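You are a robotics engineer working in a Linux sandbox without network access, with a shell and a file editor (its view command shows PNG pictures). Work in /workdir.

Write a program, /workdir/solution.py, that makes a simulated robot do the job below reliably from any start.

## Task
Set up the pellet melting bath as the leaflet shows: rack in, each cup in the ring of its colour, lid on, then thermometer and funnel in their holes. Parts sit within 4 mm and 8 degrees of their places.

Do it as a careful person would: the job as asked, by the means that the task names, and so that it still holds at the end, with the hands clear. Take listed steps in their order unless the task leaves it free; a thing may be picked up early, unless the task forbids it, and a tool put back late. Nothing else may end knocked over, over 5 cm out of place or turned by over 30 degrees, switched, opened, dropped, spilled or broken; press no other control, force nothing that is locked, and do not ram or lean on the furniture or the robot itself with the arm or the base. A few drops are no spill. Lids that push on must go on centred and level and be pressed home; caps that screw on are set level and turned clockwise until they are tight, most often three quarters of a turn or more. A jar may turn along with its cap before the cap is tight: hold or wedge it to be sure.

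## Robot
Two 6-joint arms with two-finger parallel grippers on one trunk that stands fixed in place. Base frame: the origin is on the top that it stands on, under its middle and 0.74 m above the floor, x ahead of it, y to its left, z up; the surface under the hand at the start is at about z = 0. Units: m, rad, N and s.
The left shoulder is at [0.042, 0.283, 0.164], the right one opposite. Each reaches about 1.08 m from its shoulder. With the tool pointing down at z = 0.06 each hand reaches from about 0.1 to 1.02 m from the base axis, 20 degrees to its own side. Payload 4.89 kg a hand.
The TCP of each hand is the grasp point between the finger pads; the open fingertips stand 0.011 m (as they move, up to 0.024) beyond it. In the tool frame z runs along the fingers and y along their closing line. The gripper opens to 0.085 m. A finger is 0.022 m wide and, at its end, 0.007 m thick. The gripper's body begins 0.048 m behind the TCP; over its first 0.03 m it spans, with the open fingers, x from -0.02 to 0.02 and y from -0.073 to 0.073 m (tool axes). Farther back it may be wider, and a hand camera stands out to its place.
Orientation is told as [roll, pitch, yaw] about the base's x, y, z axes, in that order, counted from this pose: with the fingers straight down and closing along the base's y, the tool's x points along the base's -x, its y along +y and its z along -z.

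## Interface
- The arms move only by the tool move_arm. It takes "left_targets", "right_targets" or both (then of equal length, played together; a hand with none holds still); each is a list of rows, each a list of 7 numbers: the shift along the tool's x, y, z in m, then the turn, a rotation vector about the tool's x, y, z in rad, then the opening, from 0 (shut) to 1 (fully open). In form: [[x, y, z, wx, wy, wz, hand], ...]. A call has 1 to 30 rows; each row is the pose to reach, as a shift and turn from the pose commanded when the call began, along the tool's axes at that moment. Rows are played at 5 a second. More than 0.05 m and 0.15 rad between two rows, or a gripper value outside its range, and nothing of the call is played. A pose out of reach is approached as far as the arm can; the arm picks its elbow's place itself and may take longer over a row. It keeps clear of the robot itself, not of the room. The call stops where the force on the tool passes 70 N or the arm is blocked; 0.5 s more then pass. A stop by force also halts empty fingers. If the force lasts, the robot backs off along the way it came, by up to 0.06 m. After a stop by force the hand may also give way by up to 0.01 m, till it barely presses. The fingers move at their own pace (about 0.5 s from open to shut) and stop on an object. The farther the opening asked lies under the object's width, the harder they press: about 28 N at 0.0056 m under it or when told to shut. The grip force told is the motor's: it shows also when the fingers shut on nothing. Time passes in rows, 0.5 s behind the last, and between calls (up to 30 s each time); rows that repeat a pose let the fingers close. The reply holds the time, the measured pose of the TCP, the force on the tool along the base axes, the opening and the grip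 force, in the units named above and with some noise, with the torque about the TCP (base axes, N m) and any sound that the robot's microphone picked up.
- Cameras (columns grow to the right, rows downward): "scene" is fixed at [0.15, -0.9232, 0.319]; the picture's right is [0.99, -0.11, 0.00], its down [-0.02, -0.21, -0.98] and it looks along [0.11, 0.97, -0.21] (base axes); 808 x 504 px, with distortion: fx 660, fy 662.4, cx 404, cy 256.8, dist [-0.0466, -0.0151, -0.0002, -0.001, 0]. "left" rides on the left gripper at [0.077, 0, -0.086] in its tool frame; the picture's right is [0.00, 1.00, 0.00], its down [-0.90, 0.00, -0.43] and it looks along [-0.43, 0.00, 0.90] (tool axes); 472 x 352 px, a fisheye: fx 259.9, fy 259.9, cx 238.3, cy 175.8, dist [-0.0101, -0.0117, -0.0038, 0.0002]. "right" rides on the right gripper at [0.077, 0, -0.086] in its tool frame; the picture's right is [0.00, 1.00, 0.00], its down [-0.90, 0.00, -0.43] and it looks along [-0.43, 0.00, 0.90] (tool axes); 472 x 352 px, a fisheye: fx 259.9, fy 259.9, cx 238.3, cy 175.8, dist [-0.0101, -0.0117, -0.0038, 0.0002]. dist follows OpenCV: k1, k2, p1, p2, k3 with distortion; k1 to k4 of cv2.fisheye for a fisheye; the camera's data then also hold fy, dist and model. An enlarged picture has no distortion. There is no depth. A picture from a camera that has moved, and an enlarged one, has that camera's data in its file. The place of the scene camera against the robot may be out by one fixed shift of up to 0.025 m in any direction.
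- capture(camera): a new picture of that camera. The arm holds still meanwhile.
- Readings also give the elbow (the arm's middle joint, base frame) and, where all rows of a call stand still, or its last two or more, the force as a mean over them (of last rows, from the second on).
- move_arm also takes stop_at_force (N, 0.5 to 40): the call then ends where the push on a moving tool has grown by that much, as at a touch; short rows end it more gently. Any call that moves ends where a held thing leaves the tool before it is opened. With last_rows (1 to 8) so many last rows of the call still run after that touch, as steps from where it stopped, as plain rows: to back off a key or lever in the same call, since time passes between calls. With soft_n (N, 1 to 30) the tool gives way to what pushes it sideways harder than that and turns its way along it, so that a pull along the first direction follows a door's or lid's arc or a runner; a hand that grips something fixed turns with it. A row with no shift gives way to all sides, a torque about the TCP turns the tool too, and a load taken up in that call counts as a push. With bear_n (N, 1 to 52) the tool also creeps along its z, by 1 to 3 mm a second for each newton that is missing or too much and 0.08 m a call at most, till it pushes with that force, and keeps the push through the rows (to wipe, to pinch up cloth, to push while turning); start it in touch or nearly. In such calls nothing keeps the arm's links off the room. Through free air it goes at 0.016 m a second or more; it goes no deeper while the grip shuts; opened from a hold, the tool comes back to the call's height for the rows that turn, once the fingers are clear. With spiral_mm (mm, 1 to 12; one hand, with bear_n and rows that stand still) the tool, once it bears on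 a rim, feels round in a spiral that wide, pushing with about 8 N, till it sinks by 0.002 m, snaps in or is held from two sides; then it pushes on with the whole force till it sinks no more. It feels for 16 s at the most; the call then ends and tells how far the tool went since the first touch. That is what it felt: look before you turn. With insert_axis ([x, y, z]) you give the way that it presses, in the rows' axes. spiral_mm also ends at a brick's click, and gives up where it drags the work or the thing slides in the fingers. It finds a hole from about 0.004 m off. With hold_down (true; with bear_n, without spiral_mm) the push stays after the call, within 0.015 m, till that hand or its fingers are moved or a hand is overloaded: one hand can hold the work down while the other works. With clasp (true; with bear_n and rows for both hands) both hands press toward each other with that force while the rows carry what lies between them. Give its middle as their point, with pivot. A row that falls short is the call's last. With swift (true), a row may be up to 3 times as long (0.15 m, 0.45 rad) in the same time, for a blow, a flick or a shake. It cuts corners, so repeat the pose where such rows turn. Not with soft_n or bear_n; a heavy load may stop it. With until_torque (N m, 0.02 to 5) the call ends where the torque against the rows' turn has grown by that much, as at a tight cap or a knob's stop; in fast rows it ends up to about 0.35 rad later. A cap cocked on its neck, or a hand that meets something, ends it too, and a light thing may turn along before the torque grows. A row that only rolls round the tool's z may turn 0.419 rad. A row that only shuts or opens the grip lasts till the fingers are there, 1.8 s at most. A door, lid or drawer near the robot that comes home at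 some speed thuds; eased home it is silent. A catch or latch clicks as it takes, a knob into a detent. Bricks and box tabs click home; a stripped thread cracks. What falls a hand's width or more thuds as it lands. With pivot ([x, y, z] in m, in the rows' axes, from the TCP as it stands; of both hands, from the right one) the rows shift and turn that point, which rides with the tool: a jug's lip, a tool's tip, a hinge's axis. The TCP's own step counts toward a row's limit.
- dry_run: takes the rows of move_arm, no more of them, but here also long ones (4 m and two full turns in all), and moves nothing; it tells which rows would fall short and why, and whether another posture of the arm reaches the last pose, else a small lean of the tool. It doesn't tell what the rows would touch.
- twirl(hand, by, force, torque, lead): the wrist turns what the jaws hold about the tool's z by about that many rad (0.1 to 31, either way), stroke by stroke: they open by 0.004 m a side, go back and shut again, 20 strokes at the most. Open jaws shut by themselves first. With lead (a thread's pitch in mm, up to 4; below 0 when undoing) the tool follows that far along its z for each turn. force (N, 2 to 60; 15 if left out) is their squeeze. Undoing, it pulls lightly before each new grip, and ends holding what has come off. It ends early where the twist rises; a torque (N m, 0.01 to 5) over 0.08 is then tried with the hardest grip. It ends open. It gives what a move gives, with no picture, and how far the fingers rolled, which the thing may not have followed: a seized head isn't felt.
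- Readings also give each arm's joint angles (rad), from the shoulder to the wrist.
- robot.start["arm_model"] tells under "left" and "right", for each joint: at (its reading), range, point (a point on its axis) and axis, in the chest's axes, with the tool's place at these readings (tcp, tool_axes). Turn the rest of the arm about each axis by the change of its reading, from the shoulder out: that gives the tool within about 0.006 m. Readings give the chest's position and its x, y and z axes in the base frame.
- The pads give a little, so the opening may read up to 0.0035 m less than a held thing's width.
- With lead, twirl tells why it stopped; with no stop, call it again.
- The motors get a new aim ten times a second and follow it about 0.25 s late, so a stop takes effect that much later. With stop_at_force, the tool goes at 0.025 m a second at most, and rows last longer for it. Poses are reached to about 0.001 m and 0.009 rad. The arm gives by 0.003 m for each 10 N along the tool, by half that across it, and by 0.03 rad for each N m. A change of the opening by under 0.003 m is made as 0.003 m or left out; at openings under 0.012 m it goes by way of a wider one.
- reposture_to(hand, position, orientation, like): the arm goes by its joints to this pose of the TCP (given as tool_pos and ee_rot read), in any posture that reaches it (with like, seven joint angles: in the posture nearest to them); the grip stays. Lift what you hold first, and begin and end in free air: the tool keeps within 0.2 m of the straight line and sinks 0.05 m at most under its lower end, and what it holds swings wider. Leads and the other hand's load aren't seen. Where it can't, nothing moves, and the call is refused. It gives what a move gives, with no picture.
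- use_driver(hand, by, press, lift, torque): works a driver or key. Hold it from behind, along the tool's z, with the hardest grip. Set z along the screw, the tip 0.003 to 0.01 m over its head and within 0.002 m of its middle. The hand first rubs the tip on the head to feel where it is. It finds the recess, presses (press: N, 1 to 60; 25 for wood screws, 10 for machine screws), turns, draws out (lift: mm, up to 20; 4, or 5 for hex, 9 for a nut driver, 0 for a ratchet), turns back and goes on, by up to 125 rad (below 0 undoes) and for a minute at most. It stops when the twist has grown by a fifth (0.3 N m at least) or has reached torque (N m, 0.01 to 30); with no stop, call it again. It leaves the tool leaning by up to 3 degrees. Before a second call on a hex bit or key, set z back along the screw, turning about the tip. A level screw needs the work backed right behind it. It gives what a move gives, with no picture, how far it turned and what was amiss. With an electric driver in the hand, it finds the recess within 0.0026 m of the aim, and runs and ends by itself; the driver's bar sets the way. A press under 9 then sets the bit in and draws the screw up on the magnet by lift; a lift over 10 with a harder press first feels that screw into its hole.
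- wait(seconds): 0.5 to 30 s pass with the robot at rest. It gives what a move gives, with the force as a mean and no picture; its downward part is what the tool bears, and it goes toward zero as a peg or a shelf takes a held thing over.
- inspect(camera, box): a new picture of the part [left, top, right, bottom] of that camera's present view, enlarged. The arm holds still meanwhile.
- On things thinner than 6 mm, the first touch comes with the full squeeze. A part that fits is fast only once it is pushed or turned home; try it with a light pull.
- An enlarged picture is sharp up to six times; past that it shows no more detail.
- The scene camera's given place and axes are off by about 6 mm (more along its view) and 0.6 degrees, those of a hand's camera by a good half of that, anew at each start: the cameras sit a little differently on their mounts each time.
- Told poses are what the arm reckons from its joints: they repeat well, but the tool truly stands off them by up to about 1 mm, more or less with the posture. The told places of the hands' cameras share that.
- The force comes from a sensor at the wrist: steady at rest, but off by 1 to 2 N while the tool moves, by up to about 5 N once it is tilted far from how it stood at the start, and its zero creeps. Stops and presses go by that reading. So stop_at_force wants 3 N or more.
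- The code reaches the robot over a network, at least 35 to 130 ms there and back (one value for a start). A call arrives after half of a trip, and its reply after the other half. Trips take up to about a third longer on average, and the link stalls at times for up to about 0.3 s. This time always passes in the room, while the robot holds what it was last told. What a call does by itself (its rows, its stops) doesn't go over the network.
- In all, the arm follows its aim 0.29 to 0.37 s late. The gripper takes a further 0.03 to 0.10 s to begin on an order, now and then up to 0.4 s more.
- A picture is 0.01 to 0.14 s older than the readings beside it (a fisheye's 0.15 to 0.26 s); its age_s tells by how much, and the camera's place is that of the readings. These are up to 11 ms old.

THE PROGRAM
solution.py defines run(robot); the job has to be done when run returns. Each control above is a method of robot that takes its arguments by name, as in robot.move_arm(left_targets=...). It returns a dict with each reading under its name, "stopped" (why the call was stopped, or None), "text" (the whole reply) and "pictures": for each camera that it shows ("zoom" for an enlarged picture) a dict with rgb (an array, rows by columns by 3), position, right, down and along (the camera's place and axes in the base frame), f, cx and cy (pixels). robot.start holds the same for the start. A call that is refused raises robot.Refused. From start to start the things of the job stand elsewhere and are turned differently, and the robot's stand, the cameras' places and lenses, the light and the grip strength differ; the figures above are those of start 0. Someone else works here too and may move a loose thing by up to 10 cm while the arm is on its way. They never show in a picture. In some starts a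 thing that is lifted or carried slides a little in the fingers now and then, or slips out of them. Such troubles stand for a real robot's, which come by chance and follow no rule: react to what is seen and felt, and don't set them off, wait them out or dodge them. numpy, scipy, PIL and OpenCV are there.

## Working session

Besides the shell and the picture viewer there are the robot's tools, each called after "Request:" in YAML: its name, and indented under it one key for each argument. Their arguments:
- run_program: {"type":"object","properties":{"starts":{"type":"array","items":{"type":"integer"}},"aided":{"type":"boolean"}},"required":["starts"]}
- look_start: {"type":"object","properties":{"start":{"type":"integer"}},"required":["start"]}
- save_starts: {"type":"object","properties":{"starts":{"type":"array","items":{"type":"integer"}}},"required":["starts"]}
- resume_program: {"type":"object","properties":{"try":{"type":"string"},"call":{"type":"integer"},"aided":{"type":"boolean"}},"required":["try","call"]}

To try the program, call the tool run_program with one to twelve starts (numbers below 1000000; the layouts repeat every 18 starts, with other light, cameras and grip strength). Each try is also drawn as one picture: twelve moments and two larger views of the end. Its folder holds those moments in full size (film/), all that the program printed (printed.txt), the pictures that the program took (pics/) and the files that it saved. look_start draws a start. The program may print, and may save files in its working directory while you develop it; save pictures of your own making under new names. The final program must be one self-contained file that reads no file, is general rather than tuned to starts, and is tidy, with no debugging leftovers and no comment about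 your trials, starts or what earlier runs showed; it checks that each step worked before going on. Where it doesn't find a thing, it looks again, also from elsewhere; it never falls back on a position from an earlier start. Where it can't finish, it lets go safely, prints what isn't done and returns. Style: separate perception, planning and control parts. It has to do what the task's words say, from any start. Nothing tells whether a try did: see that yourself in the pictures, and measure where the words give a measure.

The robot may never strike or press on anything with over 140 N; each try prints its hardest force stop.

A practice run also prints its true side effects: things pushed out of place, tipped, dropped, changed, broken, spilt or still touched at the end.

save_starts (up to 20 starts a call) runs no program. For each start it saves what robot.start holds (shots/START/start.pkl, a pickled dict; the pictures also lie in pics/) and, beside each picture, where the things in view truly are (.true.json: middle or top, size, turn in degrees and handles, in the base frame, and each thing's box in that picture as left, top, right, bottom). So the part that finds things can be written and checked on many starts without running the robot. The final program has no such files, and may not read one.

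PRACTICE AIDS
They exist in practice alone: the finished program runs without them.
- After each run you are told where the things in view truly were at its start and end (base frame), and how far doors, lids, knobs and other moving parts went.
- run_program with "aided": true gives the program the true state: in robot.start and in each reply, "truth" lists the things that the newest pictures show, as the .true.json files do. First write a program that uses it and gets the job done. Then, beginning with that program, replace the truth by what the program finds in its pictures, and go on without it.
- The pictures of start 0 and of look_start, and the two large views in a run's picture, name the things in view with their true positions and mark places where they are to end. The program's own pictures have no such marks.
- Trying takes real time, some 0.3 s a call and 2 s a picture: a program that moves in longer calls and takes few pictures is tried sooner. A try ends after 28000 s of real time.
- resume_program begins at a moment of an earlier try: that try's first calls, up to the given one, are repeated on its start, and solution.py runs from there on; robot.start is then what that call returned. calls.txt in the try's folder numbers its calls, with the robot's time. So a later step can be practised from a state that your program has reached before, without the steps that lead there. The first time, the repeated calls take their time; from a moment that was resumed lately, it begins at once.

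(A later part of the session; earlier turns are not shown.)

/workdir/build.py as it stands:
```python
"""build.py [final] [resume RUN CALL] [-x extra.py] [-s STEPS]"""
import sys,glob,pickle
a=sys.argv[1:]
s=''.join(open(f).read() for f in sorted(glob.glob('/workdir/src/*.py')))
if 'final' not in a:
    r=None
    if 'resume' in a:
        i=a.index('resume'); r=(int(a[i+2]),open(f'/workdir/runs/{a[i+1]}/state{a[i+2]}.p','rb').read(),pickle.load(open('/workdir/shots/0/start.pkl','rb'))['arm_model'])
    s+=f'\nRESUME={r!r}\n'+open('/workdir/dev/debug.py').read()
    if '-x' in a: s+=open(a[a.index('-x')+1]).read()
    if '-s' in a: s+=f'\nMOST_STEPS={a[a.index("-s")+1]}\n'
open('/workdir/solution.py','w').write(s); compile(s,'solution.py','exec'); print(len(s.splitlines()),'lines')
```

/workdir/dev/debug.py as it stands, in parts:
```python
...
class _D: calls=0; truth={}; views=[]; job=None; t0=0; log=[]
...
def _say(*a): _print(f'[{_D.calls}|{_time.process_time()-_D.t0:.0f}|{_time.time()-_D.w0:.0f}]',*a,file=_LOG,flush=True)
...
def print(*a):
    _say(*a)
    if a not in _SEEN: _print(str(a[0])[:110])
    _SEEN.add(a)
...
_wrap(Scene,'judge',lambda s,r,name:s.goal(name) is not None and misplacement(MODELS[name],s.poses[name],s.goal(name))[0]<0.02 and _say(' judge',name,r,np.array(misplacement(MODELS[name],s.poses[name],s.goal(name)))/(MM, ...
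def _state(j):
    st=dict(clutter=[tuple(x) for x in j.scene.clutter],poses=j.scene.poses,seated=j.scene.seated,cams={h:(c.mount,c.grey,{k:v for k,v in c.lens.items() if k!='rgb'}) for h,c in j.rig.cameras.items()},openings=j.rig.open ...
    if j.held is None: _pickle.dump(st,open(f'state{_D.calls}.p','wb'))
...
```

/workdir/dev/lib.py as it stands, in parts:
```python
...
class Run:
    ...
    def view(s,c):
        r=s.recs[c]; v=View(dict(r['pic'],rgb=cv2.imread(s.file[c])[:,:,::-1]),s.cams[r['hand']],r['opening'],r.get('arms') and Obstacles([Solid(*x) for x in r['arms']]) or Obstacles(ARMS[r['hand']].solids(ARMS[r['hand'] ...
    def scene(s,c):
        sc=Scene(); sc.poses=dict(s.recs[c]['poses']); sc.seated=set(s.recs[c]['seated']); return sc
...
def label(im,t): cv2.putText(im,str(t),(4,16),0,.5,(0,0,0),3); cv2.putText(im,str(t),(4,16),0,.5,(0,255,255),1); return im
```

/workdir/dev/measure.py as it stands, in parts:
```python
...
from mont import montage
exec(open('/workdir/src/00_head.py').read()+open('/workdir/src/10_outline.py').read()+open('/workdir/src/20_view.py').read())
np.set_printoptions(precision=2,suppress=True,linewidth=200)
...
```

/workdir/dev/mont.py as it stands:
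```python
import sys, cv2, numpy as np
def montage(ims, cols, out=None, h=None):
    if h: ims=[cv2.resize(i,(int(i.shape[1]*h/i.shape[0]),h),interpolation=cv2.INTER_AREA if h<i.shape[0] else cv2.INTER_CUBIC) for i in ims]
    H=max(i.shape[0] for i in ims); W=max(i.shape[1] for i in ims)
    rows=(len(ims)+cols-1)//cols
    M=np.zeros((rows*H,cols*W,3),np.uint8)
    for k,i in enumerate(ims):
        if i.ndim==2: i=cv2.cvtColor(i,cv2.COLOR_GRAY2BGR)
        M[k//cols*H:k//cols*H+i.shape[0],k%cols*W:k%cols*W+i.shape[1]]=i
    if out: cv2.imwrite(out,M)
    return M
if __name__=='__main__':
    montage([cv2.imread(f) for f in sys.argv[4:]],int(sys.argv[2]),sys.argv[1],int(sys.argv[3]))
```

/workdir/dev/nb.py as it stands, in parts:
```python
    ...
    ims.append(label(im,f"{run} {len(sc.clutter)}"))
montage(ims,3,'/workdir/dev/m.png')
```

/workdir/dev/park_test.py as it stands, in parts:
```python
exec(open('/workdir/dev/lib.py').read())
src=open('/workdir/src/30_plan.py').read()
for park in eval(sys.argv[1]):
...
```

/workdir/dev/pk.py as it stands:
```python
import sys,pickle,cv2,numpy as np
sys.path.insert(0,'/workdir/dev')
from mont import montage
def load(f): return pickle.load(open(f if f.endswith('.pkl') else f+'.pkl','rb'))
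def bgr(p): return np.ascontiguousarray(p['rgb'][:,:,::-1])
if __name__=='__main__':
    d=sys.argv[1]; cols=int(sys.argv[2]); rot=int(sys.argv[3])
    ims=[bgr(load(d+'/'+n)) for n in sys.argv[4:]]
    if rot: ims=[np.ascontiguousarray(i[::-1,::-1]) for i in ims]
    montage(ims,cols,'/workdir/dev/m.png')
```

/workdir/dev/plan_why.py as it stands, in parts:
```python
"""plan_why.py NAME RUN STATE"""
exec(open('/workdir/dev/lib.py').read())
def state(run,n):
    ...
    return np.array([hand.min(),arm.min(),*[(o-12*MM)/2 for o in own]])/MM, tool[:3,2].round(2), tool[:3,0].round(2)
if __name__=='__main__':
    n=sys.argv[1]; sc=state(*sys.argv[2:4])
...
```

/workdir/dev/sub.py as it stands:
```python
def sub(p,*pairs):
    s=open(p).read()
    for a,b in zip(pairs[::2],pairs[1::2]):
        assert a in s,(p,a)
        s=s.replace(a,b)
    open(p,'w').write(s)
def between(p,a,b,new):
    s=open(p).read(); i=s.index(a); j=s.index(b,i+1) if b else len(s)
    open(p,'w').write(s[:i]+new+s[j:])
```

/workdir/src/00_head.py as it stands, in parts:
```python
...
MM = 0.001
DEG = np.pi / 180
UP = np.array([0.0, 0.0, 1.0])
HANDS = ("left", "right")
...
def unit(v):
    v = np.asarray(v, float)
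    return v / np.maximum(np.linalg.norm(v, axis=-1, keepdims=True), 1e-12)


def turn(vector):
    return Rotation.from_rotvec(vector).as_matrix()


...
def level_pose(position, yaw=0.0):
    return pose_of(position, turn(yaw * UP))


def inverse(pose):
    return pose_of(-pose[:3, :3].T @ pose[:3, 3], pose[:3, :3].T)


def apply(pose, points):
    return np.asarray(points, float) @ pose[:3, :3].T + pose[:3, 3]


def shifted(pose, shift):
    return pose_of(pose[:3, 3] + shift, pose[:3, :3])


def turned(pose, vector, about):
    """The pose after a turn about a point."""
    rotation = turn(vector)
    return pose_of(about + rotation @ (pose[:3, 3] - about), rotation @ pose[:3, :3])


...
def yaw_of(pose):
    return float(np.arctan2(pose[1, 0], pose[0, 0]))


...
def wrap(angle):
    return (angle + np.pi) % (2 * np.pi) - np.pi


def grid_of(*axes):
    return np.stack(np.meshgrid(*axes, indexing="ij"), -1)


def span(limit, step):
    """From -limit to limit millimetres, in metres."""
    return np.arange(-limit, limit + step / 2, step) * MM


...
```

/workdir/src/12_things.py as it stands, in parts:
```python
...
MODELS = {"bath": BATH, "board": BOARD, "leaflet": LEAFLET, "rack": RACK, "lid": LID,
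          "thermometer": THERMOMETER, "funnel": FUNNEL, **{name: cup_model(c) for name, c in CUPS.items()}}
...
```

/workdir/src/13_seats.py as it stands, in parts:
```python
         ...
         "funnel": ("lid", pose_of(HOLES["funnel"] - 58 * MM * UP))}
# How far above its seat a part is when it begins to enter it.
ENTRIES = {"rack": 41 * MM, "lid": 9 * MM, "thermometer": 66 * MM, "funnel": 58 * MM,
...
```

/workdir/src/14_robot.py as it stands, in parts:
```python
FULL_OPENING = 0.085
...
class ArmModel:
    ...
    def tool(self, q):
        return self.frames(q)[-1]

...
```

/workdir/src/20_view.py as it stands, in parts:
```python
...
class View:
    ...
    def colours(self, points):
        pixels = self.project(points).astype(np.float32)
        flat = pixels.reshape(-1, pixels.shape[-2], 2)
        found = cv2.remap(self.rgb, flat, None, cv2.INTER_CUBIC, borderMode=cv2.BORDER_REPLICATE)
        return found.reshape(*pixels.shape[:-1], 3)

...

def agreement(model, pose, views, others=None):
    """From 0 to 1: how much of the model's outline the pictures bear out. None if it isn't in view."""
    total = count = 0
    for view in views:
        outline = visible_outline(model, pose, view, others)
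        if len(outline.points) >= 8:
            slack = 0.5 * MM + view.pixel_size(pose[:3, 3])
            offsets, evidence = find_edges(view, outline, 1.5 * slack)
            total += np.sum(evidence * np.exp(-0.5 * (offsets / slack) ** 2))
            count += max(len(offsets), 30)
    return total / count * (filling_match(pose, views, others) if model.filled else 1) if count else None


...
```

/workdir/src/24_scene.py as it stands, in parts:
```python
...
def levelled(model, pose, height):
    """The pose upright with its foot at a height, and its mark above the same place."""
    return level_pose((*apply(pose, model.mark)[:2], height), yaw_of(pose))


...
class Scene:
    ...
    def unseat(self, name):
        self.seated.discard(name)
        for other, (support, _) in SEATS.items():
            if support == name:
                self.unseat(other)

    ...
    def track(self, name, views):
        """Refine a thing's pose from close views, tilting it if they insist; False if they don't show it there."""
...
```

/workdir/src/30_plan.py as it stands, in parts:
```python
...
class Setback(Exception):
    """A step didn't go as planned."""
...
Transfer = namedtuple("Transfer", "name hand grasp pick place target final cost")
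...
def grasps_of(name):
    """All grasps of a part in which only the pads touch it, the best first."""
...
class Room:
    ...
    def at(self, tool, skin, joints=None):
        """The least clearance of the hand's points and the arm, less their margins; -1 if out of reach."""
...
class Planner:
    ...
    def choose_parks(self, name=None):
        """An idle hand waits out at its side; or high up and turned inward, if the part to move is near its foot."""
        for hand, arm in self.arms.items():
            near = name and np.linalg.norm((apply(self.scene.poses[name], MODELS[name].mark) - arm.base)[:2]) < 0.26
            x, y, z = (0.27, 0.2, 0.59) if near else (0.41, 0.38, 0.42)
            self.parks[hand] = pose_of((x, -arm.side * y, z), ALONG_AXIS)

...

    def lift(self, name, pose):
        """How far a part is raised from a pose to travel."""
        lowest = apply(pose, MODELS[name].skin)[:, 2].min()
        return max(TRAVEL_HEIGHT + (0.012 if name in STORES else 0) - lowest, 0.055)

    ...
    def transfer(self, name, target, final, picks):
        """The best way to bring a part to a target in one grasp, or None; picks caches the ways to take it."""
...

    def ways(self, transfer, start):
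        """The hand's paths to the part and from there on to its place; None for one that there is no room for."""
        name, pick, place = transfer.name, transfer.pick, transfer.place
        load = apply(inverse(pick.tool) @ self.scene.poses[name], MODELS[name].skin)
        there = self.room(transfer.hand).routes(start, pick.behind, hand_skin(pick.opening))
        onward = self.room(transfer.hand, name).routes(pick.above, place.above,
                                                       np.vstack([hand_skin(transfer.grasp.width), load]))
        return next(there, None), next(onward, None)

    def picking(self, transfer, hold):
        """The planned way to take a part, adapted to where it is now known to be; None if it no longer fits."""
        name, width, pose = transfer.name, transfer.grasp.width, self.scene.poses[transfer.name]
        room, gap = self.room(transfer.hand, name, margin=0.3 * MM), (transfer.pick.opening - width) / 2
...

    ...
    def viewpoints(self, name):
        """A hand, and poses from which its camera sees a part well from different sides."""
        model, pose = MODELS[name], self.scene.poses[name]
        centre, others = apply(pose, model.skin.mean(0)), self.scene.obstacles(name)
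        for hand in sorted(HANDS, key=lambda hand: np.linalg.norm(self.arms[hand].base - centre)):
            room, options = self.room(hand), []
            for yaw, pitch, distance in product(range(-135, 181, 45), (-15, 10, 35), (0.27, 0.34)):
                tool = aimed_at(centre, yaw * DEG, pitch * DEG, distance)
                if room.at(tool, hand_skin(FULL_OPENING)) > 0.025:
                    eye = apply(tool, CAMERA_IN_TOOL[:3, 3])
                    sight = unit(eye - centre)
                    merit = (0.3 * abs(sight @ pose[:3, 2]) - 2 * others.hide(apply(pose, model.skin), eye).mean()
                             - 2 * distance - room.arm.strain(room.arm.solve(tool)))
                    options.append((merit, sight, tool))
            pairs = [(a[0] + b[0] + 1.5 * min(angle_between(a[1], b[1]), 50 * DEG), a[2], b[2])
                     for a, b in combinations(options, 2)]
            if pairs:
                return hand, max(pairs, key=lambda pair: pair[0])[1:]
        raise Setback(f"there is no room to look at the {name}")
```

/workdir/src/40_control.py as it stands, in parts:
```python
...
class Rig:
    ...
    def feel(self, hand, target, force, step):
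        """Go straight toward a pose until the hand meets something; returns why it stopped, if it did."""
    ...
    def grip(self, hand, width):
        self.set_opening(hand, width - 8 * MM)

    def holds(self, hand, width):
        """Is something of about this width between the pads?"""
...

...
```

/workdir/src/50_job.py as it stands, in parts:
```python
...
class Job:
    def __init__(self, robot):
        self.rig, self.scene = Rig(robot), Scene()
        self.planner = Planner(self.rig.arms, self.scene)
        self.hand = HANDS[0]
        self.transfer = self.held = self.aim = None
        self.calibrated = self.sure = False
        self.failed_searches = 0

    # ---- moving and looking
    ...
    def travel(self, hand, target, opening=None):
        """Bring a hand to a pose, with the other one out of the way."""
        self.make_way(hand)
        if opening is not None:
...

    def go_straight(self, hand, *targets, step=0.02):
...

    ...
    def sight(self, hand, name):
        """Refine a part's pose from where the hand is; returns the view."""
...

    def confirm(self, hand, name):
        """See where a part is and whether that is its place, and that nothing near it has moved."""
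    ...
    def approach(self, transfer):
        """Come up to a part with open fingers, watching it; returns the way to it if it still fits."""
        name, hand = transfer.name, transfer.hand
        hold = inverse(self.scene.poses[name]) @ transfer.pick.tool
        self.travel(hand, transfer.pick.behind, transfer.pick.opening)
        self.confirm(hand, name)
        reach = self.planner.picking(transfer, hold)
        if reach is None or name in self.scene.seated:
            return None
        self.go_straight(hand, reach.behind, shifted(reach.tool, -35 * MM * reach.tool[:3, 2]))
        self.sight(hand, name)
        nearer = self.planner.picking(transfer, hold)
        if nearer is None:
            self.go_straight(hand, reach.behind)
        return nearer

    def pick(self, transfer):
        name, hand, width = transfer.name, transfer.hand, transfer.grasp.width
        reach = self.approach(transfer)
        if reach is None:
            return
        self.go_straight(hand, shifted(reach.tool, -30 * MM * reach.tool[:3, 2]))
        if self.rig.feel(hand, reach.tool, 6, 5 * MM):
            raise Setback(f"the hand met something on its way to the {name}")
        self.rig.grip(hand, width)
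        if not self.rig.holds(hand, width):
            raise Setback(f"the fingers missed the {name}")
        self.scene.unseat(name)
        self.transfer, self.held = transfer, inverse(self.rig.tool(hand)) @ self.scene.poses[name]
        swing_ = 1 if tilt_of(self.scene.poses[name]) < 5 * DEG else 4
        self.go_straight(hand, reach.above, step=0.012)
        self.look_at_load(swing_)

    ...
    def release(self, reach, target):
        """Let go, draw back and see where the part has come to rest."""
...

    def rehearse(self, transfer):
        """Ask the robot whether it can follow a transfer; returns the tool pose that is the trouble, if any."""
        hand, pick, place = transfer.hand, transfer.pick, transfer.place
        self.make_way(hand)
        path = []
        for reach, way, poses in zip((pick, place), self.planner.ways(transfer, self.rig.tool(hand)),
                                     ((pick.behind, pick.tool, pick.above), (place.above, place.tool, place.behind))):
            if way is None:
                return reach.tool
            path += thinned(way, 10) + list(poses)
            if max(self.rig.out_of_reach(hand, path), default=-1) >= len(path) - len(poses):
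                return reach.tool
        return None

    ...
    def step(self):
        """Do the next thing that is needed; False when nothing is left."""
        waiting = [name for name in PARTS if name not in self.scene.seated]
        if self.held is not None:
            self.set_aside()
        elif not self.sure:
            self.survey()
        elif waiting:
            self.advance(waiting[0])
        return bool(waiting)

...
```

Request:
resume_program:
  try: "017_start1"
  call: 228
  aided: true

```text
start 1: the program ran to its end; ended at 548 s after 91 calls; force stops 0; side effects: none; picture: runs/020_start1/film.png
truly, at the start (base frame, m): cup rack middle [0.395, 0.24, 0.043], turned -105.0 degrees; white pellet cup middle [0.226, -0.196, 0.039], turned 68.0 degrees; brown pellet cup middle [0.217, 0.066, 0.039], turned 21.0 degrees; yellow pellet cup middle [0.453, -0.018, 0.03], turned 28.0 degrees; black pellet cup middle [0.229, -0.276, 0.039], turned 11.0 degrees; bath lid middle [0.371, -0.216, 0.042], turned -178.0 degrees; dial thermometer middle [0.207, 0.317, 0.015], turned -180.0 degrees; filling funnel middle [0.238, 0.2, 0.068], turned -90.0 degrees; bath leaflet middle [0.601, 0.053, 0.133], turned -90.0 degrees; melting bath middle [0.346, -0.005, 0.033], turned -90.0 degrees; bath board middle [0.31, -0.005, 0.04], turned -90.0 degrees
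truly, at the end (base frame, m): bath lid middle [0.346, -0.005, 0.083], turned -90.0 degrees; dial thermometer middle [0.347, 0.071, 0.076], turned 71.0 degrees; filling funnel middle [0.345, -0.081, 0.082], turned -120.0 degrees; red-jointed horn segment middle [0.413, -0.431, 0.026], turned -109.0 degrees; red-jointed horn segment middle [0.324, -0.469, 0.027], turned -62.0 degrees; red-jointed horn segment middle [0.415, -0.52, 0.027], turned -81.0 degrees; red-jointed horn tip middle [0.333, -0.567, 0.036], turned -125.0 degrees; red-jointed horn segment middle [0.245, -0.496, 0.026], turned -104.0 degrees
The bath is set up.
```

```bash
cd /workdir && cat runs/020_start1/log.txt | cut -c1-330; for s in 16 15; do echo == $s; grep -E "TRUTH|extra|Setback|REHEARSAL|NONE|press|gone|PLAN|lower|False" runs/017_start$s/log.txt | cut -c1-150; done
```

```text
[0|0|0] Sat Jan  2 05:50:18 2027
[230|6|10] PLAN thermometer right stage [261.5 381.5   2.3] w=38 lean=90 open=60 cost=6.54 (1.66,1.43)
[233|6|16]    dry text right hand would fall short: row 12 (row 12: the arm would meet the robot's body; short by 0.006 m and 0.0 rad; another posture of the arm reaches the last pose)
[233|6|16]    dry right [11] of 13
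[233|6|16]  REHEARSAL FAILED at pick [204.9 358.   37.3] [ -0.    0.8 -10. ]
[233|15|25] PLAN thermometer right stage [300.  365.6   2.3] w=38 lean=-90 open=60 cost=7.05 (1.89,1.66)
[234|15|31]    dry text right hand would fall short: row 12 (row 12: the arm would meet the robot's body; short by 0.006 m and 0.0 rad; another posture of the arm reaches the last pose)
[234|15|31]    dry right [11] of 13
[234|15|31]  REHEARSAL FAILED at pick [204.9 358.   37.3] [ -0.    0.8 -10. ]
[234|23|39] PLAN thermometer right stage [245.6 420.    2.3] w=16 lean=75 open=38 cost=7.72 (2.10,1.29)
[235|23|43]    dry text right hand would fall short: row 12 (row 12: the arm would meet the robot's body; short by 0.005 m and 0.0 rad; another posture of the arm reaches the last pose)
[235|23|43]    dry right [11] of 13
[235|23|43]  REHEARSAL FAILED at pick [205.  338.9  39.6] [ 0.  -1.8 -9.8]
[235|31|51] PLAN thermometer right stage [325.6 420.    2.3] w=11 lean=-90 open=33 cost=8.30 (1.70,1.37)
[241|32|66]  track thermometer True 0.89 err=[-0.3 -0.1  0.6] tilt 85.4/85
[244|32|69]  track thermometer True 0.88 err=[-0.3 -0.5  0.8] tilt 85.8/85
[249|33|80]  held thermometer 0.72 change [-1.1 -0.   0.6] [ 0.5 -0.3 -0.6] err=[-0.3 -0.  -0.9] tilt 85.3/85
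[252|33|88]  held thermometer 0.79 change [0.1 0.2 0.5] [-0.1  0.  -0. ] err=[-0.7  0.7 -1.2] tilt 79.5/79
[254|33|92]  held thermometer 0.79 change [-0.2 -0.4 -0.1] [-0.1  0.  -0. ] err=[-0.8  0.8 -0.5] tilt 79.6/79
[256|33|96]  lower: -0.8 mm left [-0.1, -0.3, -0.3] True
[260|34|101]  track thermometer True 0.81 err=[-1.   0.4 -0.2] tilt 79.6/79
[261|35|103] PLAN thermometer left final w=38 lean=45 open=60 cost=1.84 (0.42,0.53)
[269|35|114]  track thermometer True 0.62 err=[-0.9 -0.3 -0.2] tilt 79.4/79
[272|36|118]  track thermometer True 0.63 err=[-0.4 -0.3 -0.1] tilt 79.3/79
[277|36|128]  held thermometer 0.60 change [ 1.   0.8 -0.2] [ 0.  -0.1 -0.2] err=[-0.3 -1.   0.8] tilt 79.1/79
[280|37|137]  held thermometer 0.81 change [ 0.2 -0.2 -0.1] [-0.2 -0.   0. ] err=[-1.2 -0.2 -1.4] tilt 0.4/1
[281|37|138]  track lid True 0.81 err=[-0.7 -1.1 -1.5] tilt 0.1/0 dyaw -0.0
[283|37|142]  held thermometer 0.82 change [ 0.2 -0.  -0.2] [ 0. -0. -0.] err=[-1.5 -0.2 -0.7] tilt 0.2/0
[286|37|153]  lower: -0.7 mm left [0.9, -1.3, 2.5] True
[290|37|159]  track thermometer True 0.81 err=[-0.3 -0.2 -1.3] tilt 0.1/0
[290|37|159]  judge thermometer True [1.4 0. ]
[291|38|160] PLAN funnel left final w=50 lean=0 open=72 cost=0.19 (0.00,0.07)
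[296|38|164]  track funnel True 0.75 err=[-0.3  0.1 -0.6] tilt 0.0/0
[299|38|167]  track funnel True 0.74 err=[-0.1 -0.1 -0.7] tilt 0.0/0
[304|39|177]  held funnel 0.44 change [ 0.2  0.5 -0.5] [-0.2  0.2  0. ] err=[-0.5 -0.  -0. ] tilt 0.8/1
[307|39|184]  held funnel 0.50 change [ 0.4 -0.   0. ] [ 0. -0.  0.] err=[-0.1  0.2 -0.8] tilt 0.2/0
[308|39|185]  track lid True 0.86 err=[-0.9 -0.2 -1.6] tilt 0.1/0 dyaw 0.1
[310|40|188]  held funnel 0.53 change [-0.4 -0.1 -0. ] [ 0.  0. -0.] err=[-0.1 -0.3 -0.6] tilt 0.2/0
[312|40|199]  lower: -0.5 mm left [-0.2, -0.3, 1.8] True
[316|40|204]  track funnel True 0.76 err=[-0.5 -0.  -1.3] tilt 0.1/0
[316|40|204]  judge funnel True [1.1 0. ]
[319|40|208] The bath is set up.
[319|40|208] END 547.9
== 16
[58|25|183] PLAN rack left final w=14 lean=0 open=36 cost=0.52 (0.13,0.12)
[74|26|213]    extra {'heard': 'thud'}
[74|26|213] Setback: the left arm didn't get through: stopped in row 7 (left hand): the held thing left the tool; the commanded pose is now the measur
[102|33|251] PLAN rack left final w=14 lean=0 open=36 cost=0.44 (0.09,0.12)
[114|33|267] Setback: the left arm didn't get through: stopped in row 10 (left hand): the held thing left the tool; the commanded pose is now the meas
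[142|40|306] PLAN rack left final w=14 lean=0 open=36 cost=0.44 (0.09,0.12)
[162|42|346]  lower: 0.0 mm left [0.4, 0.3, -0.3] True
[167|44|355] PLAN yellow cup right final w=38 lean=0 open=60 cost=0.06 (0.00,0.00)
[190|45|395]  lower: 0.4 mm left [0.4, -0.3, 0.7] True
[195|47|403] PLAN black cup right final w=38 lean=0 open=60 cost=0.13 (0.07,0.01)
[216|49|442]  lower: 0.5 mm left [-0.3, -0.6, 1.7] True
[221|52|452] PLAN white cup left final w=38 lean=0 open=60 cost=1.51 (1.22,0.09)
[245|53|504]  lower: 0.5 mm left [0.3, -0.3, 0.7] True
[250|55|511] PLAN brown cup right final w=38 lean=0 open=60 cost=0.04 (0.00,0.00)
[273|57|549]  lower: 24.5 mm left [-0.1, -0.4, -0.4] True
[282|58|568]  lower: 0.9 mm left [-0.2, -0.2, 0.8] True
[287|60|575] PLAN lid right final w=22 lean=0 open=44 cost=0.13 (0.00,0.01)
[307|61|608]  lower: 0.2 mm left [0.5, -0.5, 0.6] True
[312|62|615] PLAN thermometer right final w=38 lean=60 open=60 cost=2.79 (1.20,0.77)
[336|64|661]  lower: 0.7 mm left [-0.6, -1.5, 0.8] True
[341|66|668] PLAN funnel right final w=50 lean=0 open=72 cost=0.27 (0.18,0.00)
[364|68|715]  lower: -0.5 mm left [-0.5, -0.2, 0.2] True
== 15
[58|25|168] PLAN rack left final w=14 lean=0 open=36 cost=0.32 (0.04,0.12)
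[78|27|207]  lower: 6.9 mm left [0.1, 0.3, -1.2] True
[88|28|232]  lower: 0.7 mm left [0.2, -0.4, 0.7] True
[93|33|243] PLAN yellow cup left final w=38 lean=0 open=60 cost=1.23 (1.05,0.08)
[116|35|286]  lower: 0.8 mm left [0.8, 0.3, 0.6] True
[121|36|293] PLAN black cup right final w=38 lean=0 open=60 cost=0.14 (0.02,0.01)
[144|38|335]  lower: 0.6 mm left [0.3, 0.3, 2.1] True
[149|42|351] PLAN white cup right final w=38 lean=-15 open=60 cost=1.03 (0.20,0.51)
[170|44|394]  lower: 0.6 mm left [-1.2, -0.4, 2.1] True
[175|46|402] PLAN brown cup right final w=38 lean=0 open=60 cost=0.07 (0.04,0.00)
[196|47|441]  lower: 0.3 mm left [0.3, -0.3, 1.5] True
[201|49|449] PLAN lid right final w=22 lean=0 open=44 cost=0.13 (0.00,0.01)
[221|50|485]  lower: 0.1 mm left [0.1, 0.1, 1.0] True
[226|56|506] PLAN thermometer left stage [245.6 320.    2.3] w=38 lean=60 open=60 cost=5.03 (1.47,0.23)
[241|57|529] Setback: the left arm didn't get through: stopped in row 8 (left hand): the held thing left the tool; the commanded pose is now the measu
[269|64|569] PLAN thermometer right final w=38 lean=60 open=60 cost=3.03 (1.47,0.78)
[272|64|574]  REHEARSAL FAILED at pick [132.5 187.8  32.1] [-2.2 -2.3 -9.5]
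[272|69|580] PLAN thermometer left stage [241.5 301.5   2.3] w=38 lean=75 open=60 cost=4.18 (1.02,0.06)
[277|70|587]  track thermometer False 0.01 err=[-11.9 114.1  -0.4] tilt 78.9/79
[277|70|587] Setback: the thermometer isn't where it should be
[304|79|625] PLAN thermometer left stage [261.5 281.5   2.3] w=11 lean=-90 open=33 cost=5.63 (0.47,0.28)
[316|80|642] Setback: the left arm didn't get through: stopped in row 9 (left hand): the held thing left the tool; the commanded pose is now the measu
[344|89|682] PLAN thermometer left stage [245.6 320.    2.3] w=11 lean=-90 open=33 cost=5.80 (0.63,0.32)
[356|90|701] Setback: the left arm didn't get through: stopped in row 7 (left hand): the held thing left the tool; the commanded pose is now the measu
[384|98|738] PLAN thermometer right stage [ 225.6 -320.    11.3] w=38 lean=75 open=60 cost=4.65 (1.17,0.05)
[408|100|783]  lower: -0.4 mm left [0.4, -0.2, 1.3] True
[413|103|792] PLAN thermometer right final w=38 lean=45 open=60 cost=1.82 (0.40,0.54)
[438|105|841]  lower: 0.0 mm left [0.1, 4.7, 2.2] True
[443|107|848] PLAN funnel right final w=50 lean=0 open=72 cost=0.27 (0.18,0.00)
[464|108|889]  lower: -1.1 mm left [0.9, -0.2, 1.4] True
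```

```bash
cd /workdir && ls start0/pics runs/020_start1 runs/020_start1/film | head -50; python - <<'EOF'
import cv2,numpy as np
a=cv2.imread('/workdir/start0/pics/000_left.png'); b=cv2.imread('/workdir/start0/pics/000_right.png'); c=cv2.imread('/workdir/start0/pics/000_scene.png')
print(a.shape,b.shape,c.shape)
EOF
```

```text
runs/020_start1:
calls.txt
film
film.png
log.txt
moves.txt
pics
printed.txt
solution.py
state230.p
state261.p
state291.p
state317.p
views.p

runs/020_start1/film:
00_0s.png
01_33s.png
02_53s.png
03_85s.png
04_116s.png
05_153s.png
06_188s.png
07_238s.png
08_299s.png
09_379s.png
10_445s.png
11_548s.png

start0/pics:
000_left.json
000_left.png
000_right.json
000_right.png
000_scene.json
000_scene.png
(352, 472, 3) (352, 472, 3) (504, 808, 3)
```

View /workdir/runs/020_start1/film.png

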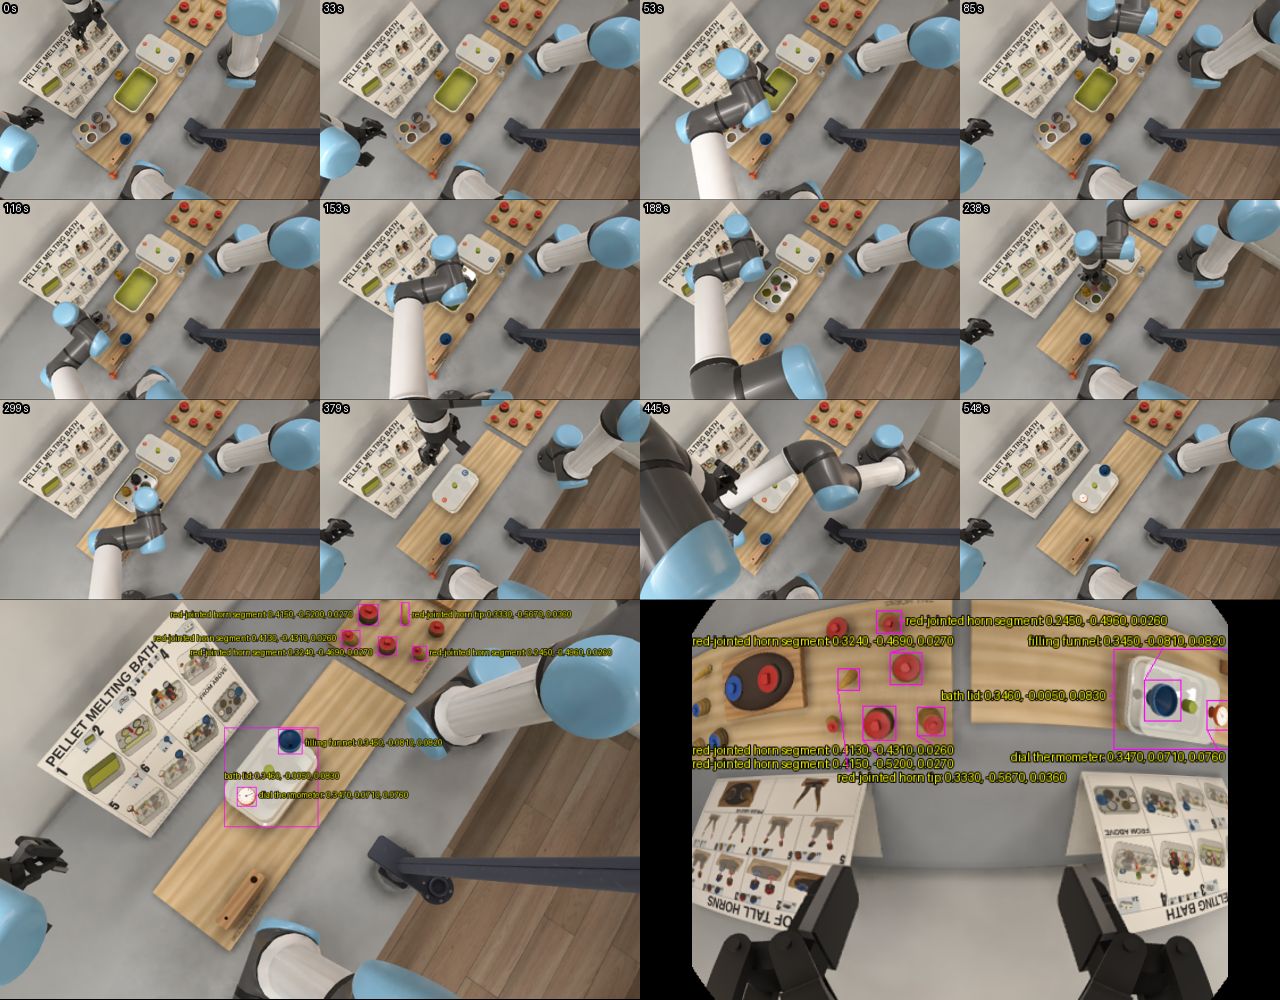

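```bash
cd /workdir && export OMP_NUM_THREADS=1 OPENBLAS_NUM_THREADS=1 && cat > dev/needle.py <<'EOF'
exec(open('/workdir/dev/lib.py').read())
def dial_views():
    for d in sorted(glob.glob('/workdir/runs/01[267]_start*')):
        R=Run(os.path.basename(d))
        for c in sorted(R.recs):
            r=R.recs[c]; t=r['truth'].get('dial thermometer')
            if r['why'][-2:]==['confirm','sight'] and r['name']=='thermometer' and t and abs(t['centre'][2]-.076)<.002 and 'funnel' not in r['seated'] and 'thermometer' not in r['seated']:
                v=R.view(c); sc=R.scene(c); sc.track('thermometer',[v]); yield os.path.basename(d),v,sc.poses['thermometer'],t
if __name__=='__main__':
    ims=[]
    for d,v,p,t in dial_views():
        c=apply(p,(0,0,.097)); g=grid_of(span(22,.25),span(22,.25),[0])[:,:,0]
        P=c+np.stack([-g[...,0],-g[...,1],g[...,2]],-1)
        im=np.clip(v.colours(P)*v.camera.grey,0,255).astype(np.uint8)[:,:,::-1].copy()
        ims.append(label(im,f"{d[1:3]}.{d[9:]} {t['yaw']:.0f}"))
    pic=pickle.load(open('/workdir/runs/019_start0/hand.p','rb'))[0][0]
    ims.append(cv2.resize(bgr(pic)[355:505,635:795],(177,177),interpolation=cv2.INTER_CUBIC))
    montage(ims,8,'/workdir/dev/m.png')
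EOF
python dev/needle.py
```

```text
(no output)
```

View /workdir/dev/m.png

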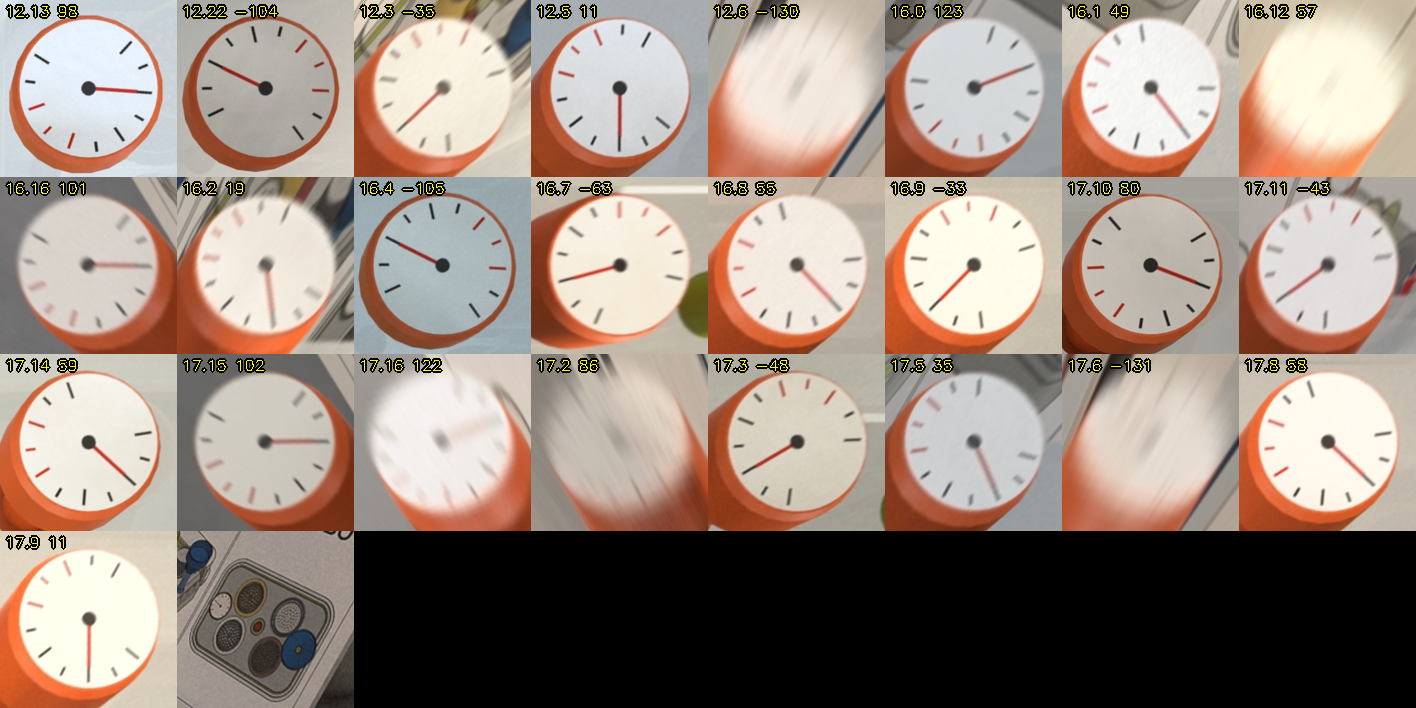

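```bash
cd /workdir && export OMP_NUM_THREADS=1 OPENBLAS_NUM_THREADS=1 && cat > /tmp/e.py <<'EOF'
exec(open('/workdir/dev/sub.py').read())
sub('src/13_seats.py','# How far above its seat','''# The direction of the thermometer's needle in the lid's frame, as the leaflet shows it.
NEEDLE = 169 * DEG
# How far above its seat''')
sub('src/20_view.py','def agreement(','''def needle_direction(view, pose):
    """Where the needle of an upright thermometer points: the darkest ray on its dial. None if none stands out."""
    angles = np.arange(360) * DEG
    rays = np.array([[at(radius, aside) @ turn(-angle * UP) for radius in range(3, 15)]
                     for aside in np.arange(-1, 1.1, 0.25) for angle in angles])
    green = view.colours(apply(pose, at(z=97.3)) + rays)[..., 1].mean(1)
    return angles[green.argmin() % 360] if green.min() < 0.8 * np.median(green) else None


def agreement(''')
sub('src/30_plan.py','    def ways(self','''    def twist(self, name, angle):
        """The way to turn an upright part about its axis, in a grasp from above."""
        pose, grasp = self.scene.poses[name], grasps_of(name)[0]
        axis = levelled(MODELS[name], pose, pose[2, 3])[:3, 3]
        for hand in self.nearest_hands(axis):
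            room, load = self.room(hand, name), apply(inverse(grasp.hold), MODELS[name].skin)
            pick, place = (room.reach(level_pose(axis, share * angle) @ grasp.hold, grasp.width, self.lift(name, pose),
                                      (9 * MM,), load, False) for share in (-0.5, 0.5))
            if pick and place:
                return Transfer(name, hand, grasp, pick, place, pose, True, 0)
        raise Setback(f"there is no room to turn the {name}")

    def ways(self''',
'''    def lift(self, name, pose):''','''    def nearest_hands(self, point):
        return sorted(HANDS, key=lambda hand: np.linalg.norm(self.arms[hand].base - point))

    def lift(self, name, pose):''',
'for hand in sorted(HANDS, key=lambda hand: np.linalg.norm(self.arms[hand].base - centre)):','for hand in self.nearest_hands(centre):')
sub('src/50_job.py','''        self.failed_searches = 0
''','''        self.failed_searches, self.dial_tries = 0, 4
''',
'''        self.travel(hand, transfer.pick.behind, transfer.pick.opening)
        self.confirm(hand, name)
        reach = self.planner.picking(transfer, hold)
        if reach is None or name in self.scene.seated:
            return None
''','''        was_seated = name in self.scene.seated
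        self.travel(hand, transfer.pick.behind, transfer.pick.opening)
        self.confirm(hand, name)
        reach = self.planner.picking(transfer, hold)
        if reach is None or (name in self.scene.seated) != was_seated:
            return None
''')
between('src/50_job.py','    def pick(self, transfer):','        self.scene.unseat(name)','''    def take(self, transfer):
        """Close the fingers on a part; returns the way that they took, or None if the plan no longer fits."""
        name, hand, width = transfer.name, transfer.hand, transfer.grasp.width
        self.transfer, reach = transfer, self.approach(transfer)
        if reach is None:
            return None
        self.go_straight(hand, shifted(reach.tool, -30 * MM * reach.tool[:3, 2]))
        if self.rig.feel(hand, reach.tool, 6, 5 * MM):
            raise Setback(f"the hand met something on its way to the {name}")
        self.rig.grip(hand, width)
        if not self.rig.holds(hand, width):
            raise Setback(f"the fingers missed the {name}")
        return reach

    def pick(self, transfer):
        name, hand, reach = transfer.name, transfer.hand, self.take(transfer)
        if reach is None:
            return
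''')
sub('src/50_job.py','''        self.transfer, self.held = transfer, inverse(self.rig.tool(hand)) @ self.scene.poses[name]
''','''        self.held = inverse(self.rig.tool(hand)) @ self.scene.poses[name]
''','''    def rehearse(self''','''    def set_dial(self):
        """Read which way the seated thermometer's dial faces, and turn it as the leaflet shows."""
        name, poses = "thermometer", self.scene.poses
        self.dial_tries -= 1
        self.planner.choose_parks()
        reading = self.planner.twist(name, 0)
        self.travel(reading.hand, reading.pick.behind, FULL_OPENING)
        needle = needle_direction(self.sight(reading.hand, name), poses[name])
        if needle is None:
            raise Setback("the thermometer's needle can't be made out")
        angle = wrap(yaw_of(poses["lid"]) + NEEDLE - needle)
        if abs(angle) < 4 * DEG:
            self.dial_tries = 0
            return
        reach = self.take(self.planner.twist(name, angle))
        if reach:
            self.go_straight(self.hand, *(turned(reach.tool, share * angle * UP, reach.tool[:3, 3]) for share in (0.5, 1)))
            self.release(reach, poses[name])

    def rehearse(self''',
'''        elif waiting:
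''','''        elif waiting == ["funnel"] and self.dial_tries:
            self.set_dial()
        elif waiting:
''')
sub('dev/debug.py',"def _state(j):","""_nd=needle_direction
def needle_direction(view,pose):
    r=_nd(view,pose); _say(' needle',r and round(wrap(r-169*DEG)/DEG,1),'true',_D.truth.get('dial thermometer',{}).get('yaw')); return r
def _state(j):""")
EOF
python /tmp/e.py; cat > /tmp/a.py <<'EOF'
__name__='x'
exec(open('/workdir/dev/needle.py').read())
for d,v,p,t in dial_views():
    t0=time.time(); a=needle_direction(v,p); print(d,a is not None and round(wrap(a-(t['yaw']+169)*DEG)/DEG,1),round(unit(v.eye-apply(p,at(z=97)))[2],2),end=' | ')
print(time.time()-t0)
EOF
python /tmp/a.py
```

```text
012_start13 -1.0 0.92 | 012_start22 -2.0 0.91 | 012_start3 0.0 0.34 | 012_start5 -1.0 0.66 | 012_start6 False 0.08 | 016_start0 0.0 0.41 | 016_start1 -1.0 0.43 | 016_start12 False 0.07 | 016_start16 -2.0 0.36 | 016_start2 -1.0 0.26 | 016_start4 -1.0 0.9 | 016_start7 -1.0 0.55 | 016_start8 -1.0 0.45 | 016_start9 0.0 0.57 | 017_start10 -1.0 0.77 | 017_start11 0.0 0.34 | 017_start14 0.0 0.77 | 017_start15 -1.0 0.4 | 017_start16 False 0.16 | 017_start2 False 0.08 | 017_start3 -1.0 0.57 | 017_start5 -1.0 0.34 | 017_start6 False 0.07 | 017_start8 0.0 0.58 | 017_start9 -1.0 0.57 | 0.31922316551208496
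```

```bash
cd /workdir && sed -i 's/^NEEDLE = 169/NEEDLE = 168/' src/13_seats.py && sed -i 's/r-169\*DEG/r-NEEDLE/' dev/debug.py && python build.py && cat > dev/brief.sh <<'EOF'
#!/bin/bash
# brief.sh RUN : unusual events of each start
for d in /workdir/runs/$1*; do echo "== $(basename $d) $(tail -1 $d/log.txt)"
grep -E "TRUTH|extra|Setback|REHEARSAL|NONE|press|gone|stage|False|NOT FOUND|Not in|lower: ([2-9]|[0-9][0-9])" $d/log.txt | grep -v "judge" | sed -E 's/^\[([0-9]+)\|[0-9|]+\] +/\1 /; s/the (left|right) arm didn.t get through: stopped in //; s/; the commanded.*//' | cut -c1-${2:-125} | head -${3:-14}; done
EOF
chmod +x dev/brief.sh
```

```text
2284 lines
```

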